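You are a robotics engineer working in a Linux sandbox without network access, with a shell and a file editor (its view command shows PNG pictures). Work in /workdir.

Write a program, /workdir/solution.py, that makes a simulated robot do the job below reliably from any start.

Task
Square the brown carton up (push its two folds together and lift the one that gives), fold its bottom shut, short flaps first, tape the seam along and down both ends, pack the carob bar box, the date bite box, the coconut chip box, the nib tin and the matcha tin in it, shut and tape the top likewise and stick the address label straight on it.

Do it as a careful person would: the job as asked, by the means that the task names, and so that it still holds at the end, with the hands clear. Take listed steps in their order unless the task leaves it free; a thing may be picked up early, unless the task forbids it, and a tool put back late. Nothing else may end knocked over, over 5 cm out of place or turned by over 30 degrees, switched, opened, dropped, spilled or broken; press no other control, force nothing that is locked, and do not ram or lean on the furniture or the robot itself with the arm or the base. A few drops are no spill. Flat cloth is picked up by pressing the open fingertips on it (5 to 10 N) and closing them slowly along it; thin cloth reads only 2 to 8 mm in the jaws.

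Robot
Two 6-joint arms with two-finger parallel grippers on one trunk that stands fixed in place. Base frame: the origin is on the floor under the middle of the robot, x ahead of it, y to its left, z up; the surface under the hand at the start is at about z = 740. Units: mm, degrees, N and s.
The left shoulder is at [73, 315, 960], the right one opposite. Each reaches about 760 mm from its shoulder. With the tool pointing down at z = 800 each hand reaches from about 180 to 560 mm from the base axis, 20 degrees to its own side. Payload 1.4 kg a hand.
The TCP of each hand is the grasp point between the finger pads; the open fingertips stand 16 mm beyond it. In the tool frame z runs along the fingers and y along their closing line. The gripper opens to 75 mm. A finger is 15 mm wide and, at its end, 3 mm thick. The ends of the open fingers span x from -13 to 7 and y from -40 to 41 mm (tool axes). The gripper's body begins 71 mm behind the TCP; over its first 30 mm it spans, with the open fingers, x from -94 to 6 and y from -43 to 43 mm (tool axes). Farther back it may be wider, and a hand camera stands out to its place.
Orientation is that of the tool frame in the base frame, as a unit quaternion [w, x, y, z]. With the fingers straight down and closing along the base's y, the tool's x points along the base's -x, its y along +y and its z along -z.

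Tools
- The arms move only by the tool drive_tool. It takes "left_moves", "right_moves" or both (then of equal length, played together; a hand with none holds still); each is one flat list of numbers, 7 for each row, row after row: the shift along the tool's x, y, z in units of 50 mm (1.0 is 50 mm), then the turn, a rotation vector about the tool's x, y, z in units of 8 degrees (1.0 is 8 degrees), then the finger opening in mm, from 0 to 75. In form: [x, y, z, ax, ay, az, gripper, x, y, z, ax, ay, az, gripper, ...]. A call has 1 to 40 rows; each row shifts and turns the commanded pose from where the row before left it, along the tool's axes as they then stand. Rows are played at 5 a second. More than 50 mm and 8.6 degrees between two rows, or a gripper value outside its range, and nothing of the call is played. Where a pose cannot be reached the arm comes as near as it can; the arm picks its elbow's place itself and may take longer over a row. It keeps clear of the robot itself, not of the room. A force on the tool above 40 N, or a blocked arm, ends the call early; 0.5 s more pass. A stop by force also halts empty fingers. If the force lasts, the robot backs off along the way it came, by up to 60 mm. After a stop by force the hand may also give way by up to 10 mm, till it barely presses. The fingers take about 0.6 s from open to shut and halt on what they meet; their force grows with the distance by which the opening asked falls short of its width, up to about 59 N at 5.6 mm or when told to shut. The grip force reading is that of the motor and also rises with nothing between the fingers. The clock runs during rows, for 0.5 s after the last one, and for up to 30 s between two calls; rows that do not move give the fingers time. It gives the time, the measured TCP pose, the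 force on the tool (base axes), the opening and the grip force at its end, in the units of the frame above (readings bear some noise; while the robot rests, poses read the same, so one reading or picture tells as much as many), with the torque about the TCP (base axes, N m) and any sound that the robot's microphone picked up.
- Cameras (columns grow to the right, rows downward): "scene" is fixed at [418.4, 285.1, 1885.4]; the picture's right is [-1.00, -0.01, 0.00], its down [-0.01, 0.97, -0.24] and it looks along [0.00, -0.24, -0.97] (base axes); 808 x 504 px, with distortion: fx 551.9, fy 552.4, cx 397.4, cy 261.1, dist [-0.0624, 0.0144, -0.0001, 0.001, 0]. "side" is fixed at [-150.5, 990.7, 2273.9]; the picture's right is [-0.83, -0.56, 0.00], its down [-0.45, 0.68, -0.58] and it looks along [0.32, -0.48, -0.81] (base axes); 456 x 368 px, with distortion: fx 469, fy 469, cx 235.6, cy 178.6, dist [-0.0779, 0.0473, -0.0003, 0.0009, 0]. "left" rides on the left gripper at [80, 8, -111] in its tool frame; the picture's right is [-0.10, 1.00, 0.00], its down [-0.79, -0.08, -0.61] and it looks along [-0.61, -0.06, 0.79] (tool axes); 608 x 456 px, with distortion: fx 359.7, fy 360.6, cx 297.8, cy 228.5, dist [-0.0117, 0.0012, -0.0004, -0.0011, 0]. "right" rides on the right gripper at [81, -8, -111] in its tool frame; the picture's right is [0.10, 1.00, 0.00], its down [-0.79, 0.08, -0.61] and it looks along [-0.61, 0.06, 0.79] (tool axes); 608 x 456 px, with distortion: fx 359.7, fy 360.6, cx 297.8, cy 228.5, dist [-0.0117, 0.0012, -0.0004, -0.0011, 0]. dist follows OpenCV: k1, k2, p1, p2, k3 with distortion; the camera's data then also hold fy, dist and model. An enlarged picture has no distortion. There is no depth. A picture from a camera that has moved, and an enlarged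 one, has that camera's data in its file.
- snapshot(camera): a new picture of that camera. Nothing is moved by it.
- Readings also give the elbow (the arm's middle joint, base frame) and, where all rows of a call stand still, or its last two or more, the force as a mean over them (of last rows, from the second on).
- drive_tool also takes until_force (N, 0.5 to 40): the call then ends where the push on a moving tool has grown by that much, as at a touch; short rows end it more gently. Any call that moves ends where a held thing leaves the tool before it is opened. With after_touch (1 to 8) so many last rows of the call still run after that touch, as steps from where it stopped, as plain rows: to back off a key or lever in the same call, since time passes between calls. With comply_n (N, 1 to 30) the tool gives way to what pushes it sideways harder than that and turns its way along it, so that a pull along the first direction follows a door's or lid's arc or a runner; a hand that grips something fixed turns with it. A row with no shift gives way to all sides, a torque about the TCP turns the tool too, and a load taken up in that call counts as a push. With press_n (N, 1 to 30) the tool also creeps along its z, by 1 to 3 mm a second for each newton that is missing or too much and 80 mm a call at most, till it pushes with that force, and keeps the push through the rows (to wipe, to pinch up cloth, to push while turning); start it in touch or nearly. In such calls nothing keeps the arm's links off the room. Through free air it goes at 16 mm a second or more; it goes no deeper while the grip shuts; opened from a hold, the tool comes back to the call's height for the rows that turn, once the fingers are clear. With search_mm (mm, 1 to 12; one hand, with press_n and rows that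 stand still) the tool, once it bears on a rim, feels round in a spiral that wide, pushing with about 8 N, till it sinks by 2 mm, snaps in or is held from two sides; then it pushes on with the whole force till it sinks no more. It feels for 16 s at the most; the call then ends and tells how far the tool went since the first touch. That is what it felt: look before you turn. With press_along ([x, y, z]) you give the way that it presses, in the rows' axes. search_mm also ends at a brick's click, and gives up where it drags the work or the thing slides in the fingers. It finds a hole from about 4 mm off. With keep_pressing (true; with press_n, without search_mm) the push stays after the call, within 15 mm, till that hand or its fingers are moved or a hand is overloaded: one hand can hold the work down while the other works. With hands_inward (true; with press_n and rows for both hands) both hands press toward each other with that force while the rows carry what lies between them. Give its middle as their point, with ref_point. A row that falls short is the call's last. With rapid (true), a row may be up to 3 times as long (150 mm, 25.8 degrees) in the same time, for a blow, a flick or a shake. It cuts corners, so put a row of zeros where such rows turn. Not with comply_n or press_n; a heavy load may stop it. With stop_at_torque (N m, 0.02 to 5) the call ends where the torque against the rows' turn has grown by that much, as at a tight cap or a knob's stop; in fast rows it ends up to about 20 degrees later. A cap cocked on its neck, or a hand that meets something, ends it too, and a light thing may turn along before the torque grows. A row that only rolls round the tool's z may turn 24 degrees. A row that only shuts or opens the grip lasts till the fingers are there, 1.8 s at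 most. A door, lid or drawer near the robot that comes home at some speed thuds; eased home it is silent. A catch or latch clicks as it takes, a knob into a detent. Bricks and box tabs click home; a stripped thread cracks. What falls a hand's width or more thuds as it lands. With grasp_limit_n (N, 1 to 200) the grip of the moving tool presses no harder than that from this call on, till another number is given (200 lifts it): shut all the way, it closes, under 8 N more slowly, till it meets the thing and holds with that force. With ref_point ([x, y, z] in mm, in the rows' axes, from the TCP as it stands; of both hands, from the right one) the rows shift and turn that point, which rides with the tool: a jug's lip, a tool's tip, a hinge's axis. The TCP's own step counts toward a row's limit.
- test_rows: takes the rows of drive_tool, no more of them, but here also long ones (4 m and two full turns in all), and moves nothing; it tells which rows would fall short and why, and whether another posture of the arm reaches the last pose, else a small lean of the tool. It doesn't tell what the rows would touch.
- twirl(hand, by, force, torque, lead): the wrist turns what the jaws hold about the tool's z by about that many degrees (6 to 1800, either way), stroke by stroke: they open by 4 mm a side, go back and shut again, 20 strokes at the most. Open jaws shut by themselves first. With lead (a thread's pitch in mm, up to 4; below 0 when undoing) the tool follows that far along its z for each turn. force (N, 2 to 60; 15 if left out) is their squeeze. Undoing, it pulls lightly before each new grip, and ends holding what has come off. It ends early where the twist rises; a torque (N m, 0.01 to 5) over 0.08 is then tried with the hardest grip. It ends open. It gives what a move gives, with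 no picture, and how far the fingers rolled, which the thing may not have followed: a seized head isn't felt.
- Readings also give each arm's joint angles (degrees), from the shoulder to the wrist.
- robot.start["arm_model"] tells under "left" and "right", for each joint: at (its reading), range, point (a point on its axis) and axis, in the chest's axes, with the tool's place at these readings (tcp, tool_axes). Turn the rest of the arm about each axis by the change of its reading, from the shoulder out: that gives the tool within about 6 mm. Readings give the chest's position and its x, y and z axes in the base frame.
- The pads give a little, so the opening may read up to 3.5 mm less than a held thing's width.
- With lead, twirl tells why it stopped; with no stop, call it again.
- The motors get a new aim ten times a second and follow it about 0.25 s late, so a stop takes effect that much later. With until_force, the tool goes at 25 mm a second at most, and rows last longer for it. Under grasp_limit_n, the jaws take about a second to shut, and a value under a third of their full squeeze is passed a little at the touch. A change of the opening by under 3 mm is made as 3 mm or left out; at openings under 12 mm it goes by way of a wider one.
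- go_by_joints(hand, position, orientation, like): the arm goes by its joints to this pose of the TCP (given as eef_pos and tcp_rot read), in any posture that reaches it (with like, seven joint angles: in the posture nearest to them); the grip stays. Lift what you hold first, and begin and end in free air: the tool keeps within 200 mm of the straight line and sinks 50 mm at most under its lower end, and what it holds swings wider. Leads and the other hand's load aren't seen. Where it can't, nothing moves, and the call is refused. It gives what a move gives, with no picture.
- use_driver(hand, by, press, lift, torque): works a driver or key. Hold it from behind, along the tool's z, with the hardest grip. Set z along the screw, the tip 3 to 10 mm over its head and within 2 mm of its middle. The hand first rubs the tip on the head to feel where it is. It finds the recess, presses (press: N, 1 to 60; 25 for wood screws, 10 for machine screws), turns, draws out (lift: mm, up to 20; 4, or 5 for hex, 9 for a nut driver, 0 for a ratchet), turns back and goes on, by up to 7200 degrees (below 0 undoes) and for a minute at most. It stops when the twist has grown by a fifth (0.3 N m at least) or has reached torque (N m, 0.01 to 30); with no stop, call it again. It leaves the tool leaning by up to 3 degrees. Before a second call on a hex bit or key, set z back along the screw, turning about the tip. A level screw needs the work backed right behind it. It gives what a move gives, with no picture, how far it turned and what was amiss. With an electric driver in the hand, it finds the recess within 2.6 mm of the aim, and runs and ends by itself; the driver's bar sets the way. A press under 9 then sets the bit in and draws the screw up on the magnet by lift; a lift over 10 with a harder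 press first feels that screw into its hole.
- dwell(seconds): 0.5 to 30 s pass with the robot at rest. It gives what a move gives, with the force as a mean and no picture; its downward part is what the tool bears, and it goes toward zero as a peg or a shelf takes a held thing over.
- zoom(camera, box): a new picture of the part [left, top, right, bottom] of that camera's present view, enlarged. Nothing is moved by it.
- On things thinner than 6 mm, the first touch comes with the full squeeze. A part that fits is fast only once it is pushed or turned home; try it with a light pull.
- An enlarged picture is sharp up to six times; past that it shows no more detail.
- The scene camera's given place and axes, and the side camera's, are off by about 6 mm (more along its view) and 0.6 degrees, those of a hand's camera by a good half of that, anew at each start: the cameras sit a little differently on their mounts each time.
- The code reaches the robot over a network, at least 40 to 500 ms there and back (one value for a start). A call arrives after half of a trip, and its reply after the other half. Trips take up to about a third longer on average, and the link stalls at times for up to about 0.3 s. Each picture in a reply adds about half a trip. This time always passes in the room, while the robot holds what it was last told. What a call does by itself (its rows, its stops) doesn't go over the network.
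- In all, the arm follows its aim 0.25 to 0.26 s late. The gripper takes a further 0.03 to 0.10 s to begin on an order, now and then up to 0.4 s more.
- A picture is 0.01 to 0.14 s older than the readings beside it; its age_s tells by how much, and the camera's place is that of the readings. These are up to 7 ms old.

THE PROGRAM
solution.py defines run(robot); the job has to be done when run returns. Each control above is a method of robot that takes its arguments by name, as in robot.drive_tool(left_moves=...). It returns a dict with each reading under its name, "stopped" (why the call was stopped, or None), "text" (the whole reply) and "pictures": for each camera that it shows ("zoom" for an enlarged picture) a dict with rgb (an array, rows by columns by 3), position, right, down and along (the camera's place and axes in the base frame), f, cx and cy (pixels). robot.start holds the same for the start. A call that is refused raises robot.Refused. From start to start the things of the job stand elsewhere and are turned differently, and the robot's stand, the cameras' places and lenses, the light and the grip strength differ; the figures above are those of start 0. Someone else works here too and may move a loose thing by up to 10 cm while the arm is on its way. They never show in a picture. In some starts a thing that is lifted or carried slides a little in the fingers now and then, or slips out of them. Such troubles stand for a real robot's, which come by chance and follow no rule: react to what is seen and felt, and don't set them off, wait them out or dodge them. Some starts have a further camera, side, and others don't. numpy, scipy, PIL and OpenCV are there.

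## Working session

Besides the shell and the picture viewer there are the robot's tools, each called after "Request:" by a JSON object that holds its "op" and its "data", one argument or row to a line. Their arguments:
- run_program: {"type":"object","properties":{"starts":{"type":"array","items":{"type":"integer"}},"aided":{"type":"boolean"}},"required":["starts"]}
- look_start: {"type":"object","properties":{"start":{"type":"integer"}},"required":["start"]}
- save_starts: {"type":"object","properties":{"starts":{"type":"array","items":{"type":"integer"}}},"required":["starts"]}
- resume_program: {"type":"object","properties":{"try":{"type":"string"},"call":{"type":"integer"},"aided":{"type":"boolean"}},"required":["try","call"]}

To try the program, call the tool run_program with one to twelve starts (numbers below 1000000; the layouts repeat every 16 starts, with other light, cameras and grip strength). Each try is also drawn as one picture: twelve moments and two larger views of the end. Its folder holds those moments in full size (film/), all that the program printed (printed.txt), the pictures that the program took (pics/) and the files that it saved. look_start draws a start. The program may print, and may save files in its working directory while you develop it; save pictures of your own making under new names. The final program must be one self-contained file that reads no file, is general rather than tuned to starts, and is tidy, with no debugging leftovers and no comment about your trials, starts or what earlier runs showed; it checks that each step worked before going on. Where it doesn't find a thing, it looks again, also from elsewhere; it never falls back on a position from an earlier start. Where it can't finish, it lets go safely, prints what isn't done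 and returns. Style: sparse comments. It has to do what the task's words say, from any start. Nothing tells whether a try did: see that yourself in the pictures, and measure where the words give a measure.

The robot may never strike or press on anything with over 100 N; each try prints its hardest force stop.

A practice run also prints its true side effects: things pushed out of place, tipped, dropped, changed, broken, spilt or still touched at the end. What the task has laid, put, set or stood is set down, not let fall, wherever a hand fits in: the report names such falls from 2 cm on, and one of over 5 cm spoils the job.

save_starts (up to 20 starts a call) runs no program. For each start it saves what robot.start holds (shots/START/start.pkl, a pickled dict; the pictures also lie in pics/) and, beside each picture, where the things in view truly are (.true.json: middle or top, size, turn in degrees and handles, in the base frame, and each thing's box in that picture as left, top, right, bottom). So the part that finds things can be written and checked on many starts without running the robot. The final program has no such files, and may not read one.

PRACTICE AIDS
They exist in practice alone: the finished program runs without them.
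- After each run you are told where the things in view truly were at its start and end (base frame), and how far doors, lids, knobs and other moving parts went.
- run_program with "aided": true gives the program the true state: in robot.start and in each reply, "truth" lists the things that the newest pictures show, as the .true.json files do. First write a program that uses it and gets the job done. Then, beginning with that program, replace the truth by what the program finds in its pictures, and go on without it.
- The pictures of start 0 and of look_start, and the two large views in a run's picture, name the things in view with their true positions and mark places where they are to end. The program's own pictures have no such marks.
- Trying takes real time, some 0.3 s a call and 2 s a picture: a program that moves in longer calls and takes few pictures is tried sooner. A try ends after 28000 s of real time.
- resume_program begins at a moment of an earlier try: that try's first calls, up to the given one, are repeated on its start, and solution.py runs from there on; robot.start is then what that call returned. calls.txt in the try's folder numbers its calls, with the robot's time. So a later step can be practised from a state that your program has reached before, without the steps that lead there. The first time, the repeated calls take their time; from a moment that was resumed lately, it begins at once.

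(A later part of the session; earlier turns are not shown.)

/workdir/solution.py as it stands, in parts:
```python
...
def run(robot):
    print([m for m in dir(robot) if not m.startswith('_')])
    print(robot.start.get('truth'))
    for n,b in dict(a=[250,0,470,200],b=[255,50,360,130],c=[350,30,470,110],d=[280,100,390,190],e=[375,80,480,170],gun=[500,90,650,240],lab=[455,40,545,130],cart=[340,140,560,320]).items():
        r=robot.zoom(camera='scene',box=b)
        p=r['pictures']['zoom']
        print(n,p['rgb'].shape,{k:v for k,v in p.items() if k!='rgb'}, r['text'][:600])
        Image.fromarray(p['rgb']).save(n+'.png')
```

Request:
{"op": "run_program", "data": {
  "starts": [3],
  "aided": true
}}

```text
start 3: the program ran to its end; ended at 3 s after 8 calls; force stops 0; side effects: none; picture: runs/002_start3/film.png
truly, at the start (base frame, mm): brown carton middle [519.0, 74.0, 742.0], turned -88.0 degrees; carob bar box middle [370.0, 363.0, 764.0], turned -97.0 degrees; brown carton inside top [474.0, 72.0, 818.0], turned -88.0 degrees; date bite box middle [449.0, 353.0, 766.0], turned -97.0 degrees; coconut chip box middle [523.0, 344.0, 766.0], turned -97.0 degrees; nib tin middle [601.0, 379.0, 767.0], turned -97.0 degrees; matcha tin middle [589.0, 290.0, 767.0], turned -97.0 degrees; address label middle [762.0, -243.0, 815.0], turned -104.0 degrees; brown carton back bottom flap middle [435.0, -79.0, 751.0], turned to 0.0 degrees (shut 90.0, open 0.0); brown carton front bottom flap middle [430.0, 71.0, 742.0], turned to 0.0 degrees (shut 90.0, open 0.0); brown carton left bottom flap middle [433.0, 106.0, 748.0], turned to 0.0 degrees (shut 90.0, open 0.0); brown carton right bottom flap middle [441.0, -114.0, 744.0], turned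 to -0.0 degrees (shut 90.0, open 0.0); brown carton back wall middle [524.0, -76.0, 751.0], turned to 178.0 degrees (shut 90.0, open 0.0); brown carton left wall middle [518.0, 109.0, 748.0], turned to 2.0 degrees (shut 90.0, open 0.0); brown carton back top flap middle [613.0, -73.0, 751.0], turned to 0.0 degrees (shut 90.0, open 0.0); brown carton front top flap middle [608.0, 77.0, 742.0], turned to 0.0 degrees (shut 90.0, open 0.0)
truly, at the end (base frame, mm): brown carton middle [519.0, 74.0, 742.0], turned -88.0 degrees; carob bar box middle [370.0, 363.0, 764.0], turned -97.0 degrees; brown carton inside top [474.0, 72.0, 818.0], turned -88.0 degrees; date bite box middle [449.0, 353.0, 766.0], turned -97.0 degrees; coconut chip box middle [523.0, 344.0, 766.0], turned -97.0 degrees; nib tin middle [601.0, 379.0, 767.0], turned -97.0 degrees; matcha tin middle [589.0, 290.0, 767.0], turned -97.0 degrees; address label middle [762.0, -243.0, 815.0], turned -104.0 degrees; brown carton back bottom flap middle [435.0, -79.0, 751.0], turned to 0.0 degrees (shut 90.0, open 0.0); brown carton front bottom flap middle [430.0, 71.0, 742.0], turned to 0.0 degrees (shut 90.0, open 0.0); brown carton left bottom flap middle [433.0, 106.0, 748.0], turned to 0.0 degrees (shut 90.0, open 0.0); brown carton right bottom flap middle [441.0, -114.0, 744.0], turned to -0.0 degrees (shut 90.0, open 0.0); brown carton back wall middle [524.0, -76.0, 751.0], turned to 178.0 degrees (shut 90.0, open 0.0); brown carton left wall middle [518.0, 109.0, 748.0], turned to 2.0 degrees (shut 90.0, open 0.0); brown carton back top flap middle [613.0, -73.0, 751.0], turned to 0.0 degrees (shut 90.0, open 0.0); brown carton front top flap middle [608.0, 77.0, 742.0], turned to 0.0 degrees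 (shut 90.0, open 0.0)
truly, parts that move: brown carton back bottom flap turns from 90 (shut) to 0 (open) degrees: 0 at the start, 0 to 0 on the way, 0 at the end; brown carton front bottom flap turns from 90 (shut) to 0 (open) degrees: 0 at the start, 0 to 0 on the way, 0 at the end; brown carton left bottom flap turns from 90 (shut) to 0 (open) degrees: 0 at the start, 0 to 0 on the way, 0 at the end; brown carton right bottom flap turns from 90 (shut) to 0 (open) degrees: -0 at the start, -0 to -0 on the way, -0 at the end; brown carton back wall turns from 90 (shut) to 0 (open) degrees: 178 at the start, 178 to 178 on the way, 178 at the end; brown carton left wall turns from 90 (shut) to 0 (open) degrees: 2 at the start, 2 to 2 on the way, 2 at the end; brown carton back top flap turns from 90 (shut) to 0 (open) degrees: 0 at the start, 0 to 0 on the way, 0 at the end; brown carton front top flap turns from 90 (shut) to 0 (open) degrees: 0 at the start, 0 to 0 on the way, 0 at the end
ves': 'turns', 'axis': [0.04, -1.0, 0.0], 'pivot': [569.0, 76.0, 742.0], 'now': 0.0, 'shut_open': [90.0, 0.0]}]
a (507, 808, 3) {'position': array([ 277.9,  253.6, 1840.9]), 'right': array([-0.4338, -0.901 ,  0.    ]), 'down': array([-0.8787,  0.423 , -0.2213]), 'along': array([ 0.1994, -0.096 , -0.9752]), 'f': 1236.3, 'cx': 498.9, 'cy': 657.1, 'age_s': 0.114} 2.46 times; it has an f, cx and cy of its own
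b (507, 808, 3) {'position': array([ 277.9,  253.6, 1840.9]), 'right': array([-0.4338, -0.901 ,  0.    ]), 'down': array([-0.8787,  0.423 , -0.2213]), 'along': array([ 0.1994, -0.096 , -0.9752]), 'f': 3071.2, 'cx': 962.4, 'cy': 1312.2, 'age_s': 0.11} 6.12 times; it has an f, cx and cy of its own
c (507, 808, 3) {'position': array([ 277.9,  253.6, 1840.9]), 'right': array([-0.4338, -0.901 ,  0.    ]), 'down': array([-0.8787,  0.423 , -0.2213]), 'along': array([ 0.1994, -0.096 , -0.9752]), 'f': 3087.5, 'cx': 326.1, 'cy': 1440.5, 'age_s': 0.086} 6.15 times; it has an f, cx and cy of its own
d (507, 808, 3) {'position': array([ 277.9,  253.6, 1840.9]), 'right': array([-0.4338, -0.901 ,  0.    ]), 'down': array([-0.8787,  0.423 , -0.2213]), 'along': array([ 0.1994, -0.096 , -0.9752]), 'f': 2779.3, 'cx': 753.1, 'cy': 900.4, 'age_s': 0.106} 5.54 times; it has an f, cx and cy of its own
e (507, 808, 3) {'position': array([ 277.9,  253.6, 1840.9]), 'right': array([-0.4338, -0.901 ,  0.    ]), 'down': array([-0.8787,  0.423 , -0.2213]), 'along': array([ 0.1994, -0.096 , -0.9752]), 'f': 2779.3, 'cx': 236.0, 'cy': 1011.7, 'age_s': 0.092} 5.54 times; it has an f, cx and cy of its own
gun (507, 808, 3) {'position': array([ 277.9,  253.6, 1840.9]), 'right': array([-0.4338, -0.901 ,  0.    ]), 'down': array([-0.8787,  0.423 , -0.2213]), 'along': array([ 0.1994, -0.096 , -0.9752]), 'f': 1656.6, 'cx': -191.4, 'cy': 576.2, 'age_s': 0.112} 3.30 times; it has an f, cx and cy of its own
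lab (507, 808, 3) {'position': array([ 277.9,  253.6, 1840.9]), 'right': array([-0.4338, -0.901 ,  0.    ]), 'down': array([-0.8787,  0.423 , -0.2213]), 'along': array([ 0.1994, -0.096 , -0.9752]), 'f': 2735.1, 'cx': -162.2, 'cy': 1224.0, 'age_s': 0.101} 5.45 times; it has an f, cx and cy of its own
cart (507, 808, 3) {'position': array([ 277.9,  253.6, 1840.9]), 'right': array([-0.4338, -0.901 ,  0.    ]), 'down': array([-0.8787,  0.423 , -0.2213]), 'along': array([ 0.1994, -0.096 , -0.9752]), 'f': 1400.9, 'cx': 255.4, 'cy': 341.0, 'age_s': 0.097} 2.79 times; it has an f, cx and cy of its own
```

```bash
cd /workdir; ls -R runs/002_start3 | head -60; cat runs/002_start3/calls.txt; head -c 600 runs/002_start3/printed.txt; cd runs/002_start3; python3 -c "
from PIL import Image
for k,ns in enumerate([['b','c','d','e'],['a','gun','lab','cart']]):
    W=Image.new('RGB',(808*2,507*2))
    for j in range(4): W.paste(Image.open(ns[j]+'.png'),((j%2)*808,(j//2)*507))
    W.save(f'/workdir/pics/z{k}.png')
"
```

```text
runs/002_start3:
a.png
b.png
c.png
calls.txt
cart.png
d.png
e.png
film
film.png
gun.png
lab.png
pics
printed.txt
solution.py

runs/002_start3/film:
00_0s.png
01_0s.png
02_0s.png
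03_0s.png
04_0s.png
05_0s.png
06_3s.png
07_3s.png
08_3s.png
09_3s.png
10_3s.png
11_3s.png

runs/002_start3/pics:
000_left.json
000_left.png
000_right.json
000_right.png
000_scene.json
000_scene.png
000_side.json
000_side.png
001_zoom.json
001_zoom.png
002_zoom.json
002_zoom.png
003_zoom.json
003_zoom.png
004_zoom.json
004_zoom.png
005_zoom.json
005_zoom.png
006_zoom.json
006_zoom.png
007_zoom.json
007_zoom.png
008_zoom.json
008_zoom.png
1 0.1 s zoom
2 0.5 s zoom
3 1.0 s zoom
4 1.4 s zoom
5 1.9 s zoom
6 2.3 s zoom
7 2.7 s zoom
8 3.1 s zoom
['Refused', 'start']
[{'name': 'brown carton', 'centre': [519.0, 74.0, 742.0], 'size': [220.0, 101.0, 4.0], 'yaw': -88.0, 'tilt': 0, 'foot_top_z': [740.0, 743.0]}, {'name': 'carob bar box', 'centre': [370.0, 363.0, 764.0], 'size': [120.0, 50.0, 32.0], 'yaw': -97.0, 'tilt': 0, 'foot_top_z': [748.0, 780.0]}, {'name': 'brown carton inside', 'top': [474.0, 72.0, 818.0], 'size': [208.0, 138.0], 'yaw': -88.0}, {'name': 'date bite box', 'centre': [449.0, 353.0, 766.0], 'size': [95.0, 48.0, 36.0], 'yaw': -97.0, 'tilt': 0, 'foot_top_z': [748.0, 784.0]}, {'name': 'coconut chip box', 'centre': [523.0, 34
```

View /workdir/pics/z0.png

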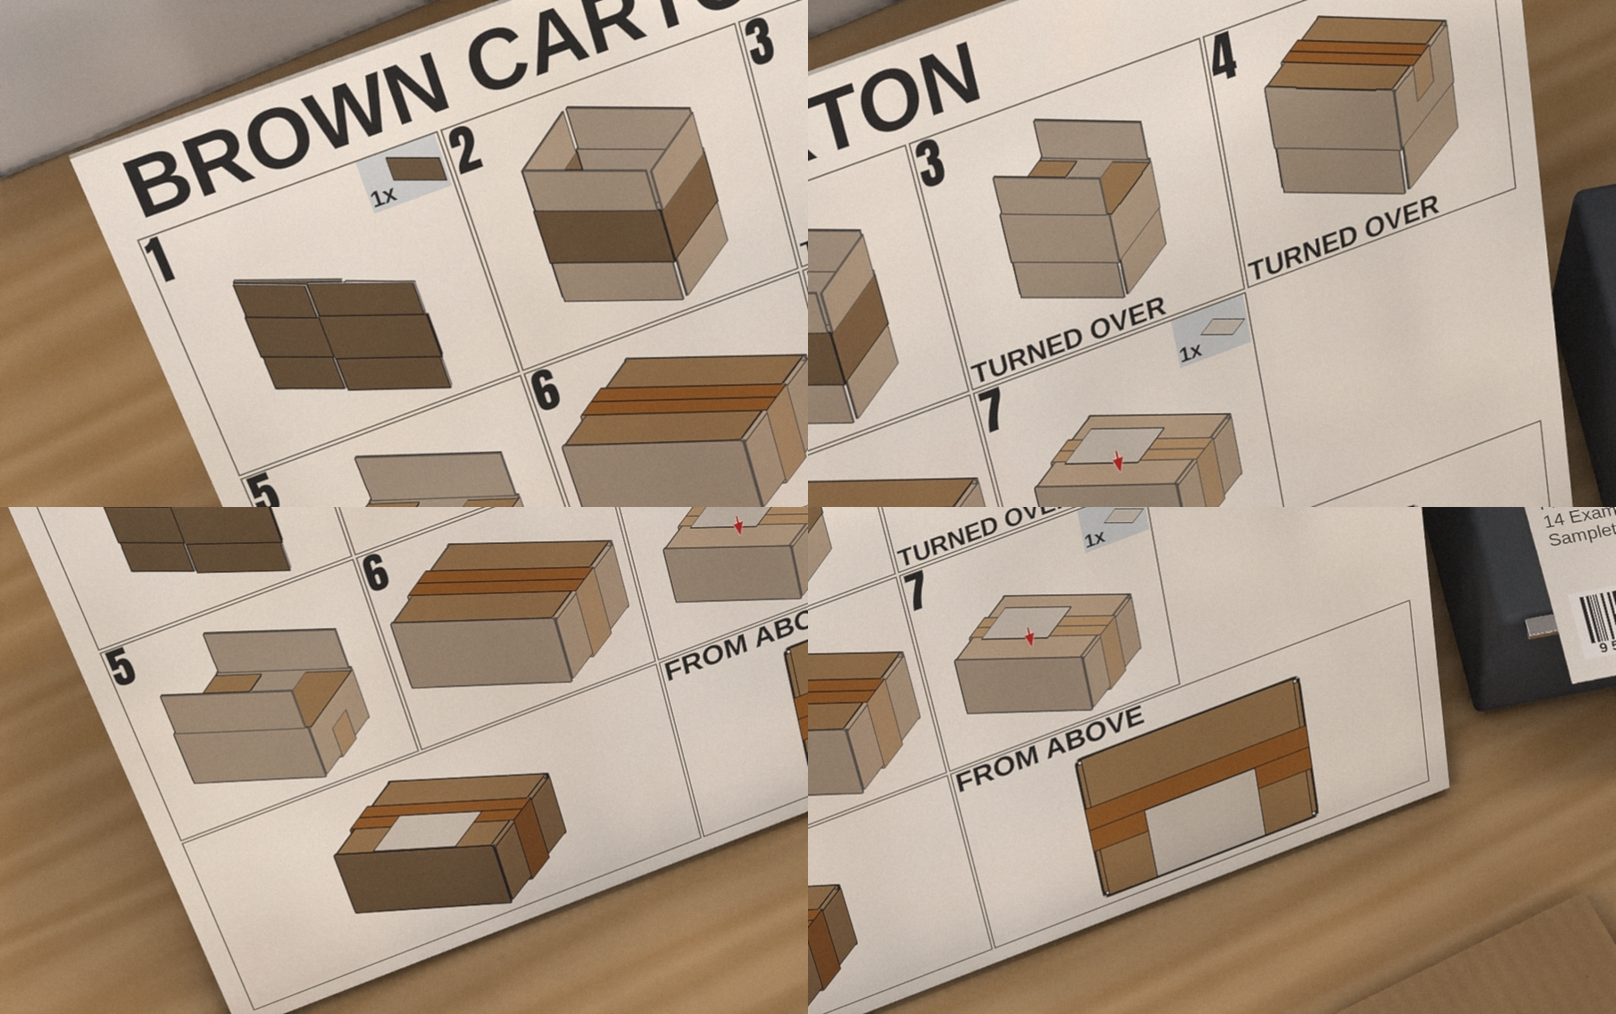

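View /workdir/pics/z1.png

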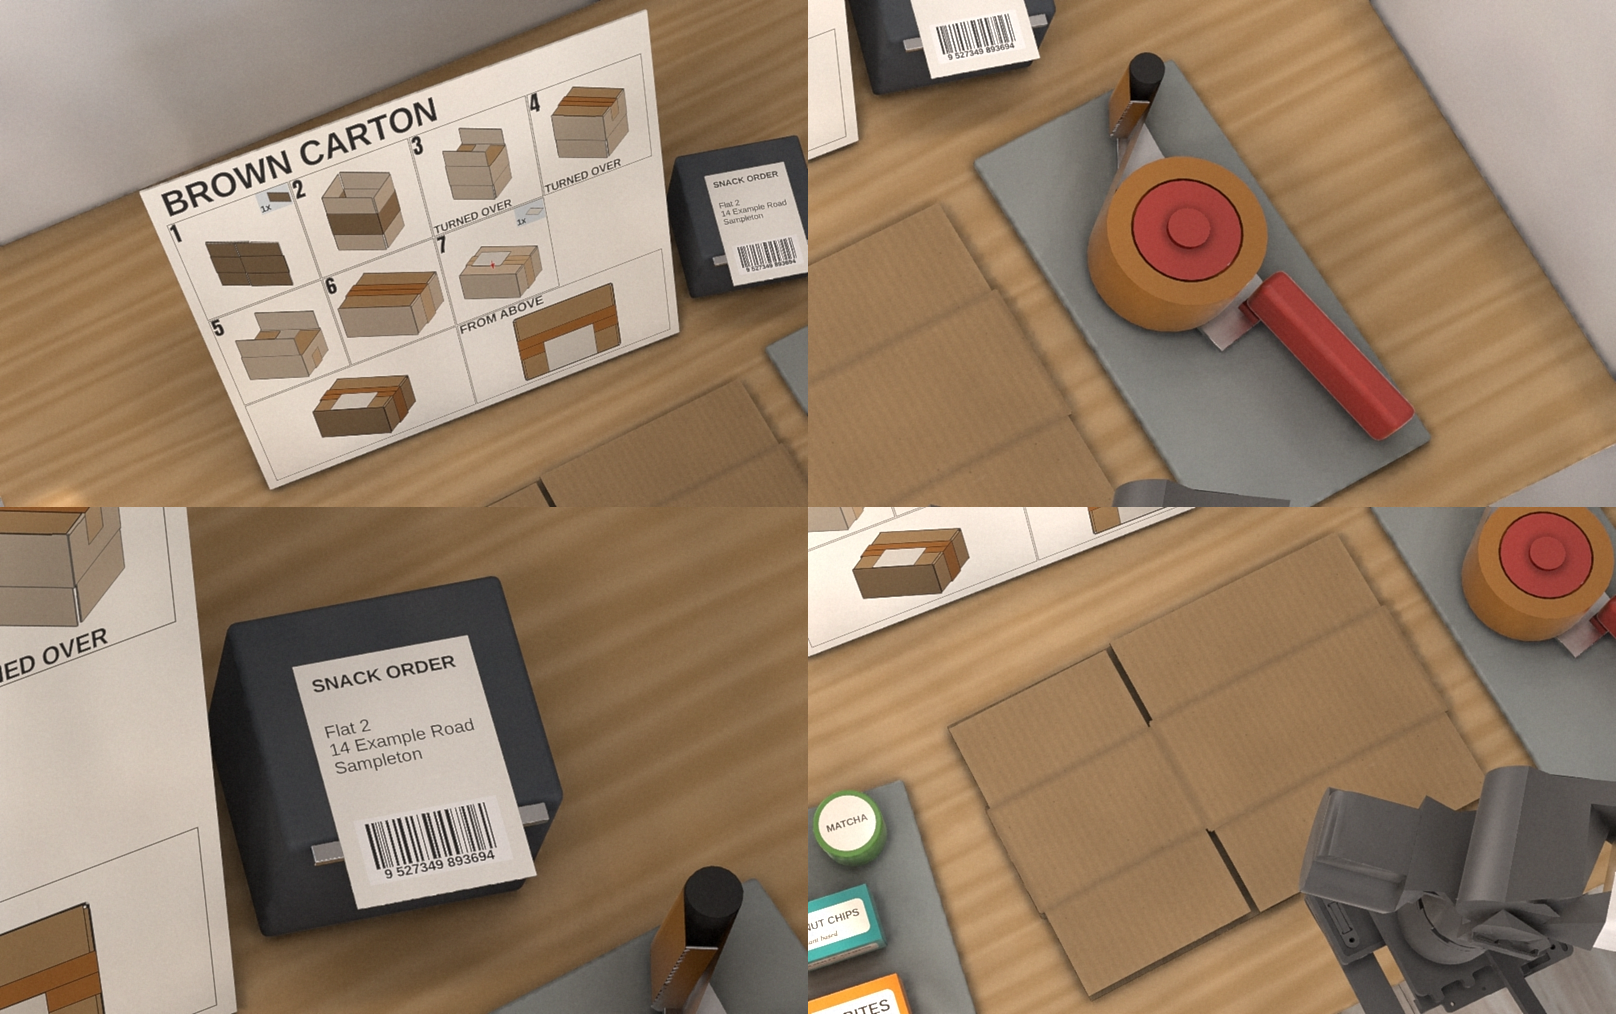

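View /workdir/runs/002_start3/film.png

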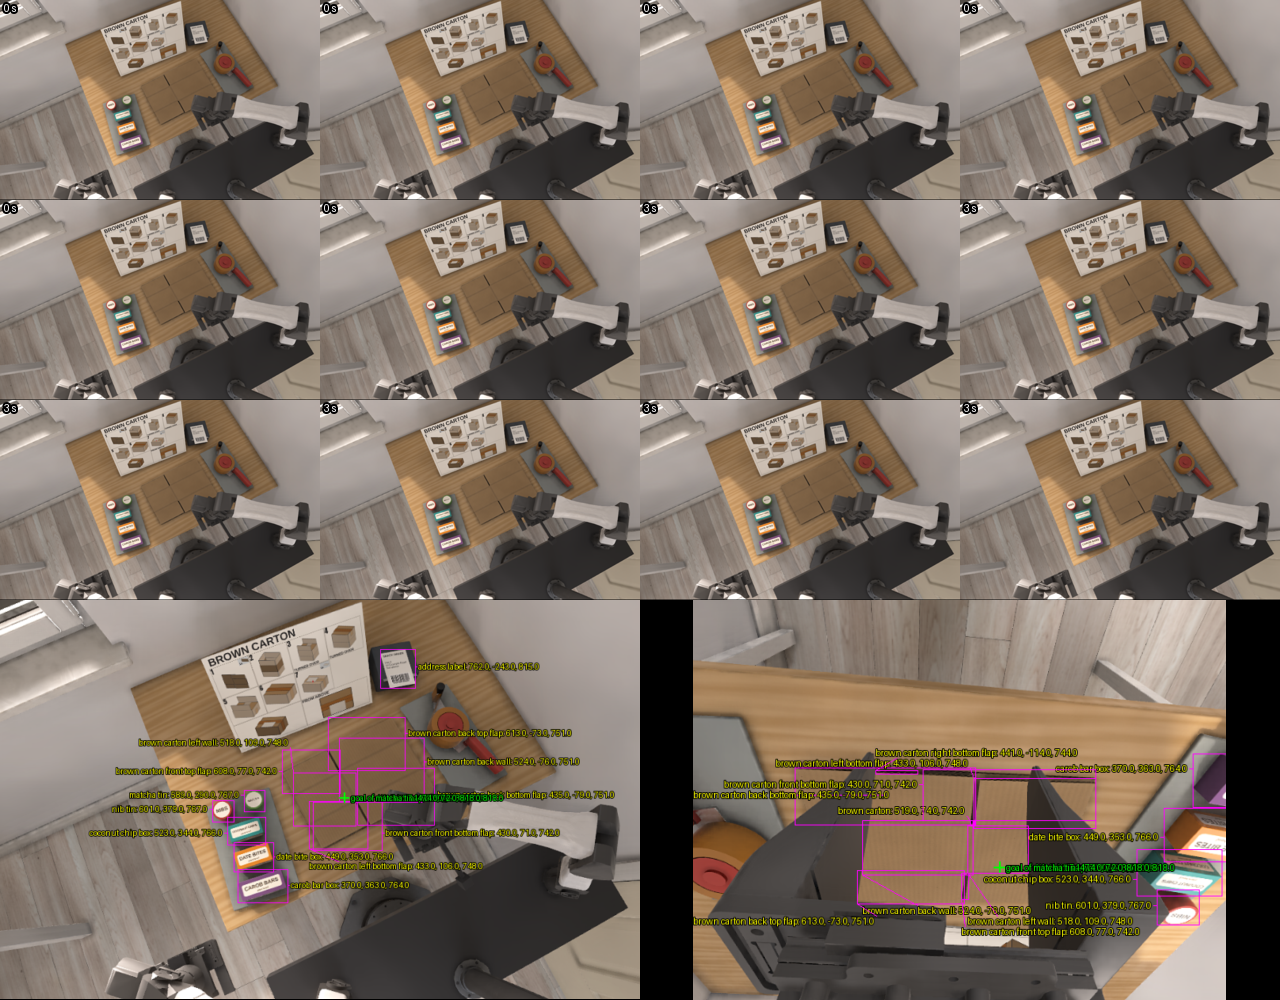

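```bash
cd /workdir; cat > top.py <<'E'
import pickle,numpy as np,cv2,sys
def proj(c,P):
    d=P-np.array(c['position']);z=d@np.array(c['along']);x=d@np.array(c['right'])/z;y=d@np.array(c['down'])/z
    if 'dist' in c:
        k1,k2,p1,p2,k3=c['dist'];r=x*x+y*y;g=1+k1*r+k2*r*r+k3*r**3
        x,y=x*g+2*p1*x*y+p2*(r+2*x*x),y*g+p1*(r+2*y*y)+2*p2*x*y
    return np.stack([c['cx']+c['f']*x,c['cy']+c.get('fy',c['f'])*y],-1)
def top(c,z,x0,x1,y0,y1,s):
    X,Y=np.meshgrid(np.arange(x1,x0,-s),np.arange(y1,y0,-s),indexing='ij')
    uv=proj(c,np.stack([X,Y,X*0+z],-1)).astype(np.float32)
    return cv2.remap(c['rgb'],uv[...,0],uv[...,1],cv2.INTER_LINEAR)
if __name__=='__main__':
    ims=[]
    for i in range(16):
        s=pickle.load(open(f'shots/{i}/start.pkl','rb'))
        im=top(s['pictures']['scene'],745,-100,950,-850,600,3.3)
        for x in range(0,900,200): cv2.line(im,(0,int((950-x)/3.3)),(im.shape[1],int((950-x)/3.3)),(0,255,255),1) if x in(0,400,800) else 0
        for y in (-600,-300,0,300): cv2.line(im,(int((600-y)/3.3),0),(int((600-y)/3.3),1000),(0,255,255),1)
        cv2.putText(im,str(i),(5,25),0,0.9,(255,0,0),2)
        ims.append(im)
    W=np.vstack([np.hstack(ims[k*4:k*4+4]) for k in range(4)])
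    cv2.imwrite('pics/top.png',W[...,::-1])
E
python3 top.py; python3 - <<'E'
import ast
t=ast.literal_eval(open('/workdir/runs/002_start3/printed.txt').read().split('\n')[1])
for x in t:
    if 'carton' in x['name']: print(x)
E
```

```text
{'name': 'brown carton', 'centre': [519.0, 74.0, 742.0], 'size': [220.0, 101.0, 4.0], 'yaw': -88.0, 'tilt': 0, 'foot_top_z': [740.0, 743.0]}
{'name': 'brown carton inside', 'top': [474.0, 72.0, 818.0], 'size': [208.0, 138.0], 'yaw': -88.0}
{'name': 'brown carton back bottom flap', 'centre': [435.0, -79.0, 751.0], 'handles': [[407.0, -116.0, 751.0]], 'moves': 'turns', 'axis': [0.04, -1.0, 0.0], 'pivot': [474.0, -78.0, 751.0], 'now': 0.0, 'shut_open': [90.0, 0.0]}
{'name': 'brown carton front bottom flap', 'centre': [430.0, 71.0, 742.0], 'handles': [[399.0, 105.0, 742.0]], 'moves': 'turns', 'axis': [-0.04, 1.0, 0.0], 'pivot': [468.0, 72.0, 742.0], 'now': 0.0, 'shut_open': [90.0, 0.0]}
{'name': 'brown carton left bottom flap', 'centre': [433.0, 106.0, 748.0], 'handles': [[404.0, 81.0, 749.0]], 'moves': 'turns', 'axis': [0.04, -1.0, 0.03], 'pivot': [471.0, 107.0, 748.0], 'now': 0.0, 'shut_open': [90.0, 0.0]}
{'name': 'brown carton right bottom flap', 'centre': [441.0, -114.0, 744.0], 'handles': [[410.0, -91.0, 744.0]], 'moves': 'turns', 'axis': [-0.04, 1.0, -0.03], 'pivot': [479.0, -113.0, 744.0], 'now': -0.0, 'shut_open': [90.0, 0.0]}
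{'name': 'brown carton back wall', 'centre': [524.0, -76.0, 751.0], 'moves': 'turns', 'axis': [-1.0, -0.04, 0.0], 'pivot': [528.0, -186.0, 749.0], 'now': 178.0, 'shut_open': [90.0, 0.0]}
{'name': 'brown carton left wall', 'centre': [518.0, 109.0, 748.0], 'moves': 'turns', 'axis': [-1.0, -0.04, 0.0], 'pivot': [520.0, 34.0, 749.0], 'now': 2.0, 'shut_open': [90.0, 0.0]}
{'name': 'brown carton back top flap', 'centre': [613.0, -73.0, 751.0], 'handles': [[643.0, -72.0, 751.0]], 'moves': 'turns', 'axis': [-0.04, 1.0, 0.0], 'pivot': [575.0, -74.0, 751.0], 'now': 0.0, 'shut_open': [90.0, 0.0]}
{'name': 'brown carton front top flap', 'centre': [608.0, 77.0, 742.0], 'handles': [[637.0, 78.0, 742.0]], 'moves': 'turns', 'axis': [0.04, -1.0, 0.0], 'pivot': [569.0, 76.0, 742.0], 'now': 0.0, 'shut_open': [90.0, 0.0]}
```

View /workdir/pics/top.png

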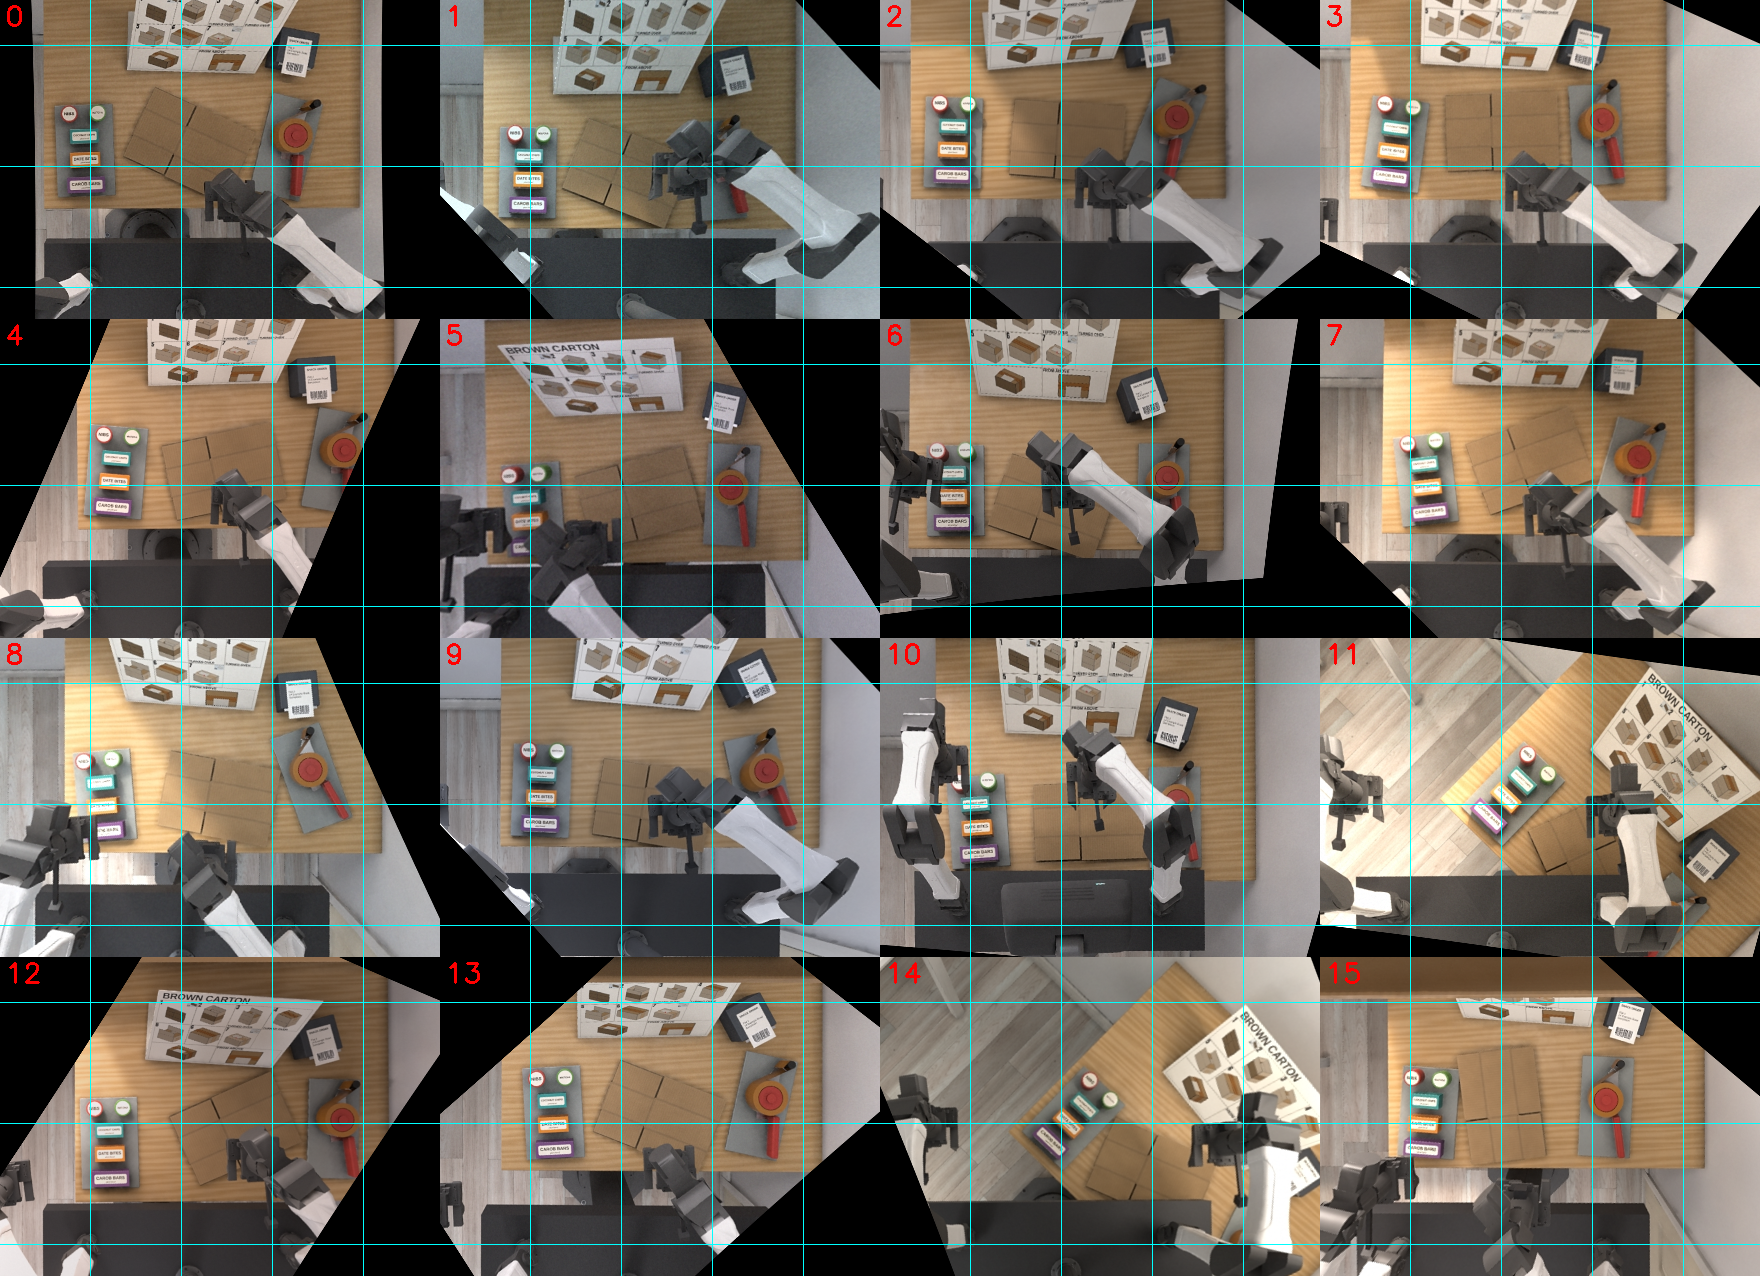

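```bash
cd /workdir; mkdir -p dev; python3 - <<'E'
import pickle,numpy as np
from scipy.spatial.transform import Rotation as Rot
np.set_printoptions(precision=2,suppress=True)
for st in (0,5,11):
  s=pickle.load(open(f'shots/{st}/start.pkl','rb'))
  for h in ('left','right'):
    m=s['arm_model'][h]
    P=np.array(m['point']);A=np.array(m['axis']);tcp=np.array(m['tcp']);T=np.array(m['tool_axes']).T
    target=[0,0,0,90,90,90,0]
    for i in range(6,-1,-1):
        if i==2: continue
        r=Rot.from_rotvec(A[i]*np.radians(target[i]-m['at'][i])).as_matrix()
        for j in range(i+1,7):
            P[j]=P[i]+r@(P[j]-P[i]);A[j]=r@A[j]
        tcp=P[i]+r@(tcp-P[i]);T=r@T
    print(st,h,P.tolist().__class__ and np.round(P,1).tolist(),np.round(A,2).tolist(),tcp,T.tolist().__class__ and np.round(T,3).tolist())
E
cat > solution.py <<'E'
import time,os,sys
def run(robot):
    print(os.getcwd(), os.path.exists('/workdir/top.py'))
    def t(n,f,**k):
        t0=time.time();r=f(**k);print('--',n,round(time.time()-t0,2),list(r.get('pictures',{})),[x for x in r if x not in robot.start]);print(r['text']);return r
    t('up',robot.drive_tool,right_moves=[0,0,-1,0,0,0,75])
    t('still',robot.drive_tool,right_moves=[0,0,0,0,0,0,75]*3)
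    t('down',robot.drive_tool,right_moves=[0,0,1,0,0,0,75])
    t('side',robot.drive_tool,right_moves=[0,-1,0,0,0,0,0]*3)
    t('test',robot.test_rows,right_moves=[-10,0,0,0,0,0,0])
    t('joints',robot.go_by_joints,hand='right',position=[400,-300,950],orientation=[0,0,1,0])
    t('dwell',robot.dwell,seconds=1)
    t('snap',robot.snapshot,camera='right')
    t('down',robot.drive_tool,right_moves=[0,0,0.5,0,0,0,0]*8,until_force=8)
    t('still',robot.drive_tool,right_moves=[0,0,0,0,0,0,0]*3)
E
```

```text
0 left [[60.0, 300.0, -40.9], [80.0, 300.0, 0.0], [80.0, 300.0, 0.0], [80.0, 300.0, 264.0], [325.0, 299.9, 324.0], [364.5, 300.0, 250.0], [325.0, 300.0, 214.7]] [[0.0, 0.0, -1.0], [-0.0, 1.0, 0.0], [0.0, 0.0, 0.0], [-0.0, 1.0, 0.0], [-0.0, 1.0, 0.0], [1.0, -0.0, -0.0], [0.0, 0.0, 1.0]] [280.93 299.99  83.66] [[-1.0, -0.0, -0.0], [-0.0, 1.0, -0.0], [0.0, 0.0, -1.0]]
0 right [[60.0, -300.0, -40.9], [80.0, -300.0, 0.0], [80.0, -300.0, 0.0], [80.0, -300.0, 264.0], [325.0, -300.0, 324.0], [364.5, -300.0, 250.0], [325.0, -300.0, 214.7]] [[0.0, 0.0, 1.0], [0.0, 1.0, 0.0], [0.0, 0.0, 0.0], [0.0, 1.0, -0.0], [0.0, 1.0, -0.0], [-1.0, 0.0, 0.0], [-0.0, 0.0, -1.0]] [ 281.05 -300.02   83.68] [[-1.0, 0.0, -0.0], [-0.0, 1.0, 0.0], [0.0, -0.0, -1.0]]
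5 left [[60.0, 300.0, -40.9], [80.0, 300.0, 0.0], [80.0, 300.0, 0.0], [80.0, 300.0, 264.0], [325.0, 300.0, 324.0], [364.5, 300.0, 250.0], [325.0, 300.0, 214.7]] [[0.0, 0.0, -1.0], [0.0, 1.0, 0.0], [0.0, 0.0, 0.0], [0.0, 1.0, -0.0], [0.0, 1.0, 0.0], [1.0, -0.0, 0.0], [0.0, -0.0, 1.0]] [280.98 299.95  83.71] [[-1.0, -0.0, -0.0], [0.0, 1.0, 0.0], [-0.0, 0.0, -1.0]]
5 right [[60.0, -300.0, -40.9], [80.0, -300.0, 0.0], [80.0, -300.0, 0.0], [80.0, -300.0, 264.0], [325.0, -299.9, 324.1], [364.5, -300.0, 250.0], [324.9, -300.0, 214.8]] [[0.0, 0.0, 1.0], [-0.0, 1.0, 0.0], [0.0, 0.0, 0.0], [-0.0, 1.0, 0.0], [-0.0, 1.0, 0.0], [-1.0, -0.0, 0.0], [-0.0, 0.0, -1.0]] [ 281.01 -299.95   83.72] [[-1.0, 0.0, -0.0], [0.0, 1.0, 0.0], [0.0, 0.0, -1.0]]
11 left [[60.0, 300.0, -40.9], [80.0, 300.0, -0.0], [80.0, 300.0, -0.0], [79.9, 300.0, 264.0], [325.0, 300.0, 324.0], [364.5, 300.0, 250.0], [325.0, 300.0, 214.7]] [[0.0, 0.0, -1.0], [0.0, 1.0, 0.0], [0.0, 0.0, 0.0], [0.0, 1.0, -0.0], [0.0, 1.0, 0.0], [1.0, -0.0, 0.0], [-0.0, 0.0, 1.0]] [281.04 299.99  83.7 ] [[-1.0, 0.0, 0.0], [0.0, 1.0, -0.0], [-0.0, 0.0, -1.0]]
11 right [[60.0, -300.0, -40.9], [80.0, -300.0, -0.0], [80.0, -300.0, -0.0], [79.9, -299.9, 264.0], [325.0, -300.0, 324.0], [364.4, -300.0, 250.0], [324.9, -300.1, 214.7]] [[0.0, 0.0, 1.0], [0.0, 1.0, 0.0], [0.0, 0.0, 0.0], [0.0, 1.0, -0.0], [0.0, 1.0, -0.0], [-1.0, 0.0, -0.0], [0.0, -0.0, -1.0]] [ 281.03 -299.99   83.74] [[-1.0, 0.0, 0.0], [0.0, 1.0, -0.0], [-0.0, -0.0, -1.0]]
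```

Request:
{"op": "run_program", "data": {
  "starts": [3]
}}

```text
start 3: the program ran to its end; ended at 17 s after 10 calls; force stops 0; side effects: gun board is still touched; picture: runs/003_start3/film.png
truly, at the start (base frame, mm): brown carton middle [519.0, 74.0, 742.0], turned -88.0 degrees; carob bar box middle [370.0, 363.0, 764.0], turned -97.0 degrees; brown carton inside top [474.0, 72.0, 818.0], turned -88.0 degrees; date bite box middle [449.0, 353.0, 766.0], turned -97.0 degrees; coconut chip box middle [523.0, 344.0, 766.0], turned -97.0 degrees; nib tin middle [601.0, 379.0, 767.0], turned -97.0 degrees; matcha tin middle [589.0, 290.0, 767.0], turned -97.0 degrees; address label middle [762.0, -243.0, 815.0], turned -104.0 degrees; brown carton back bottom flap middle [435.0, -79.0, 751.0], turned to 0.0 degrees (shut 90.0, open 0.0); brown carton front bottom flap middle [430.0, 71.0, 742.0], turned to 0.0 degrees (shut 90.0, open 0.0); brown carton left bottom flap middle [433.0, 106.0, 748.0], turned to 0.0 degrees (shut 90.0, open 0.0); brown carton right bottom flap middle [441.0, -114.0, 744.0], turned to -0.0 degrees (shut 90.0, open 0.0); brown carton back wall middle [524.0, -76.0, 751.0], turned to 178.0 degrees (shut 90.0, open 0.0); brown carton left wall middle [518.0, 109.0, 748.0], turned to 2.0 degrees (shut 90.0, open 0.0); brown carton back top flap middle [613.0, -73.0, 751.0], turned to 0.0 degrees (shut 90.0, open 0.0); brown carton front top flap middle [608.0, 77.0, 742.0], turned to 0.0 degrees (shut 90.0, open 0.0)
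truly, at the end (base frame, mm): brown carton middle [519.0, 74.0, 742.0], turned -88.0 degrees; carob bar box middle [370.0, 363.0, 764.0], turned -97.0 degrees; brown carton inside top [474.0, 72.0, 818.0], turned -88.0 degrees; date bite box middle [449.0, 353.0, 766.0], turned -97.0 degrees; coconut chip box middle [523.0, 344.0, 766.0], turned -97.0 degrees; nib tin middle [601.0, 379.0, 767.0], turned -97.0 degrees; matcha tin middle [589.0, 290.0, 767.0], turned -97.0 degrees; address label middle [762.0, -243.0, 815.0], turned -104.0 degrees; tape gun board middle [515.0, -312.0, 744.0], turned -87.0 degrees; red tape gun middle [514.0, -318.0, 777.0], turned 13.0 degrees; brown carton right bottom flap middle [441.0, -114.0, 744.0], turned to -0.0 degrees (shut 90.0, open 0.0); brown carton back bottom flap middle [435.0, -79.0, 751.0], turned to 0.0 degrees (shut 90.0, open 0.0); brown carton right wall middle [525.0, -111.0, 744.0], turned to 2.0 degrees (shut 90.0, open 0.0); brown carton back wall middle [524.0, -76.0, 751.0], turned to 178.0 degrees (shut 90.0, open 0.0); brown carton back top flap middle [613.0, -73.0, 751.0], turned to 0.0 degrees (shut 90.0, open 0.0); brown carton front bottom flap middle [430.0, 71.0, 742.0], turned to 0.0 degrees (shut 90.0, open 0.0)
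truly, parts that move: brown carton back bottom flap turns from 90 (shut) to 0 (open) degrees: 0 at the start, 0 to 0 on the way, 0 at the end; brown carton front bottom flap turns from 90 (shut) to 0 (open) degrees: 0 at the start, 0 to 0 on the way, 0 at the end; brown carton left bottom flap turns from 90 (shut) to 0 (open) degrees: 0 at the start, 0 to 0 on the way, 0 at the end; brown carton right bottom flap turns from 90 (shut) to 0 (open) degrees: -0 at the start, -0 to -0 on the way, -0 at the end; brown carton back wall turns from 90 (shut) to 0 (open) degrees: 178 at the start, 178 to 178 on the way, 178 at the end; brown carton left wall turns from 90 (shut) to 0 (open) degrees: 2 at the start, 2 to 2 on the way, 2 at the end; brown carton back top flap turns from 90 (shut) to 0 (open) degrees: 0 at the start, 0 to 0 on the way, 0 at the end; brown carton front top flap turns from 90 (shut) to 0 (open) degrees: 0 at the start, 0 to 0 on the way, 0 at the end
 -0.08, -0.08]
left_ft_torque: [0.02, 0.01, -0.04]
left_gripper_width: 75.1
left_finger_force: 0.1
left_joint angles: [-49.1, 2.5, 0.0, 95.0, 81.8, 90.4, -48.7]
left_elbow: [81.0, 323.9, 1224.1]
right_eef_pos: [398.3, -300.7, 952.2]
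right_tcp_rot: [0.004, 0.006, 1.0, -0.001]
right_wrist_force: [-7.0, 0.0, -1.5]
right_mean force: [-7.2, -0.57, -2.46]
right_ft_torque: [-0.01, -0.03, -0.04]
right_gripper_width: 0.0
right_finger_force: 34.1
right_joint angles: [-0.2, 24.1, 0.0, 81.4, 73.9, 90.1, 0.5]
right_elbow: [188.0, -299.9, 1200.9]
chest position: [-0.0, 0.1, 959.7]
chest axes: [[1.0, 0.0, 0.0], [0.0, 1.0, 0.0], [0.0, 0.0, 1.0]]
-- snap 0.59 ['right'] ['taken']
taken
-- down 5.67 [] ["right joints allow a turn about the tool's z of"]
time_s: 16.1
left_eef_pos: [201.4, 515.8, 1011.0]
left_tcp_rot: [0.001, -0.003, 1.0, 0.007]
left_wrist_force: [-0.6, -0.4, 0.5]
left_ft_torque: [-0.01, 0.0, -0.01]
left_gripper_width: 75.1
left_finger_force: 0.0
left_joint angles: [-49.1, 2.5, 0.0, 95.0, 81.8, 90.4, -48.7]
left_elbow: [81.0, 323.9, 1224.1]
right_eef_pos: [404.1, -300.7, 763.3]
right_tcp_rot: [0.007, 0.005, 1.0, -0.001]
right_wrist_force: [0.2, -1.0, 6.5]
right_ft_torque: [0.02, 0.11, -0.08]
right_gripper_width: 0.0
right_finger_force: 34.1
right_joint angles: [-0.2, 39.7, 0.0, 103.1, 36.4, 90.1, 0.5]
right_elbow: [248.9, -300.2, 1162.9]
right joints allow a turn about the tool's z of: [120.0, -120.0]
chest position: [-0.1, 0.1, 959.7]
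chest axes: [[1.0, 0.0, 0.0001], [0.0, 1.0, 0.0], [-0.0001, 0.0, 1.0]]
-- still 1.83 [] ['left_mean force', 'right_mean force', "right joints allow a turn about the tool's z of"]
time_s: 17.3
left_eef_pos: [201.4, 515.8, 1011.0]
left_tcp_rot: [0.001, -0.003, 1.0, 0.007]
left_wrist_force: [-0.1, -1.5, 0.1]
left_mean force: [-0.11, 0.03, 0.01]
left_ft_torque: [0.02, 0.01, -0.04]
left_gripper_width: 75.1
left_finger_force: 0.1
left_joint angles: [-49.1, 2.5, 0.0, 95.0, 81.8, 90.4, -48.7]
left_elbow: [81.0, 323.9, 1224.1]
right_eef_pos: [404.1, -300.7, 763.3]
right_tcp_rot: [0.007, 0.005, 1.0, -0.001]
right_wrist_force: [0.1, -0.2, 5.2]
right_mean force: [-0.19, -0.29, 7.14]
right_ft_torque: [0.02, 0.06, -0.08]
right_gripper_width: 0.0
right_finger_force: 34.0
right_joint angles: [-0.2, 39.8, 0.0, 103.1, 36.3, 90.1, 0.5]
right_elbow: [248.9, -300.2, 1162.9]
right joints allow a turn about the tool's z of: [120.0, -120.0]
chest position: [-0.1, 0.2, 959.7]
chest axes: [[1.0, 0.0, 0.0001], [0.0, 1.0, -0.0001], [-0.0001, 0.0001, 1.0]]
```

```bash
cd /workdir; grep -v -E "^left|^chest|elbow" runs/003_start3/printed.txt | head -85; ls runs/003_start3/pics
```

```text
/workdir/runs/003_start3 True
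-- up 0.45 [] ["right joints allow a turn about the tool's z of"]
time_s: 0.8
right_eef_pos: [275.2, 0.4, 1006.9]
right_tcp_rot: [0.017, -0.008, 0.999, 0.027]
right_wrist_force: [-2.4, -2.1, -0.9]
right_ft_torque: [0.04, -0.08, 0.04]
right_gripper_width: 75.1
right_finger_force: 0.0
right_joint angles: [49.0, 25.8, 0.0, 66.4, 84.2, 89.4, 48.1]
right joints allow a turn about the tool's z of: [70.0, -10.0]
-- still 0.74 [] ['left_mean force', 'right_mean force', "right joints allow a turn about the tool's z of"]
time_s: 2.2
right_eef_pos: [267.8, -8.5, 1008.6]
right_tcp_rot: [0.001, -0.008, 1.0, 0.009]
right_wrist_force: [-4.8, -4.9, -3.4]
right_mean force: [-4.34, -5.3, -3.74]
right_ft_torque: [0.06, -0.06, 0.03]
right_gripper_width: 75.1
right_finger_force: 0.0
right_joint angles: [49.0, 25.9, 0.0, 66.1, 87.1, 89.4, 48.1]
right joints allow a turn about the tool's z of: [70.0, -10.0]
-- down 0.48 [] ["right joints allow a turn about the tool's z of"]
time_s: 3.0
right_eef_pos: [262.2, -14.3, 961.4]
right_tcp_rot: [-0.017, -0.008, 1.0, -0.011]
right_wrist_force: [0.9, 1.0, 0.3]
right_ft_torque: [-0.05, 0.06, 0.05]
right_gripper_width: 75.1
right_finger_force: 0.1
right_joint angles: [49.0, 25.7, 0.0, 77.6, 78.9, 89.4, 48.1]
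right joints allow a turn about the tool's z of: [70.0, -170.0]
-- side 0.77 [] ["right joints allow a turn about the tool's z of"]
time_s: 4.4
right_eef_pos: [271.1, -155.6, 954.7]
right_tcp_rot: [-0.013, 0.003, 1.0, -0.003]
right_wrist_force: [4.9, 3.3, 1.8]
right_ft_torque: [-0.02, 0.06, -0.1]
right_gripper_width: 0.0
right_finger_force: 34.3
right_joint angles: [29.2, 6.2, 0.0, 104.1, 71.1, 89.5, 29.5]
right joints allow a turn about the tool's z of: [90.0, -160.0]
-- test 0.13 [] ['right hand would fall short']
right hand would fall short: row 1 (row 1: joint 4 at its end (1 is at the shoulder); short by 321.0 mm and 0.0 degrees; no clear posture reaches the last pose from here)
-- joints 0.84 [] []
time_s: 5.7
right_eef_pos: [401.1, -298.7, 949.6]
right_tcp_rot: [0.012, 0.028, 1.0, 0.001]
right_wrist_force: [-5.8, 0.1, -3.3]
right_ft_torque: [0.07, 0.01, -0.06]
right_gripper_width: 0.0
right_finger_force: 34.5
right_joint angles: [-0.2, 24.0, 0.0, 82.2, 72.5, 90.0, 3.0]
-- dwell 1.21 [] ['left_mean force', 'right_mean force']
time_s: 7.3
right_eef_pos: [398.3, -300.7, 952.2]
right_tcp_rot: [0.004, 0.006, 1.0, -0.001]
right_wrist_force: [-7.0, 0.0, -1.5]
right_mean force: [-7.2, -0.57, -2.46]
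right_ft_torque: [-0.01, -0.03, -0.04]
right_gripper_width: 0.0
right_finger_force: 34.1
right_joint angles: [-0.2, 24.1, 0.0, 81.4, 73.9, 90.1, 0.5]
-- snap 0.59 ['right'] ['taken']
taken
-- down 5.67 [] ["right joints allow a turn about the tool's z of"]
time_s: 16.1
right_eef_pos: [404.1, -300.7, 763.3]
right_tcp_rot: [0.007, 0.005, 1.0, -0.001]
right_wrist_force: [0.2, -1.0, 6.5]
right_ft_torque: [0.02, 0.11, -0.08]
right_gripper_width: 0.0
right_finger_force: 34.1
right_joint angles: [-0.2, 39.7, 0.0, 103.1, 36.4, 90.1, 0.5]
right joints allow a turn about the tool's z of: [120.0, -120.0]
-- still 1.83 [] ['left_mean force', 'right_mean force', "right joints allow a turn about the tool's z of"]
time_s: 17.3
right_eef_pos: [404.1, -300.7, 763.3]
right_tcp_rot: [0.007, 0.005, 1.0, -0.001]
right_wrist_force: [0.1, -0.2, 5.2]
right_mean force: [-0.19, -0.29, 7.14]
right_ft_torque: [0.02, 0.06, -0.08]
right_gripper_width: 0.0
right_finger_force: 34.0
right_joint angles: [-0.2, 39.8, 0.0, 103.1, 36.3, 90.1, 0.5]
000_left.json
000_left.png
000_right.json
000_right.png
000_scene.json
000_scene.png
000_side.json
000_side.png
009_right.json
009_right.png
```

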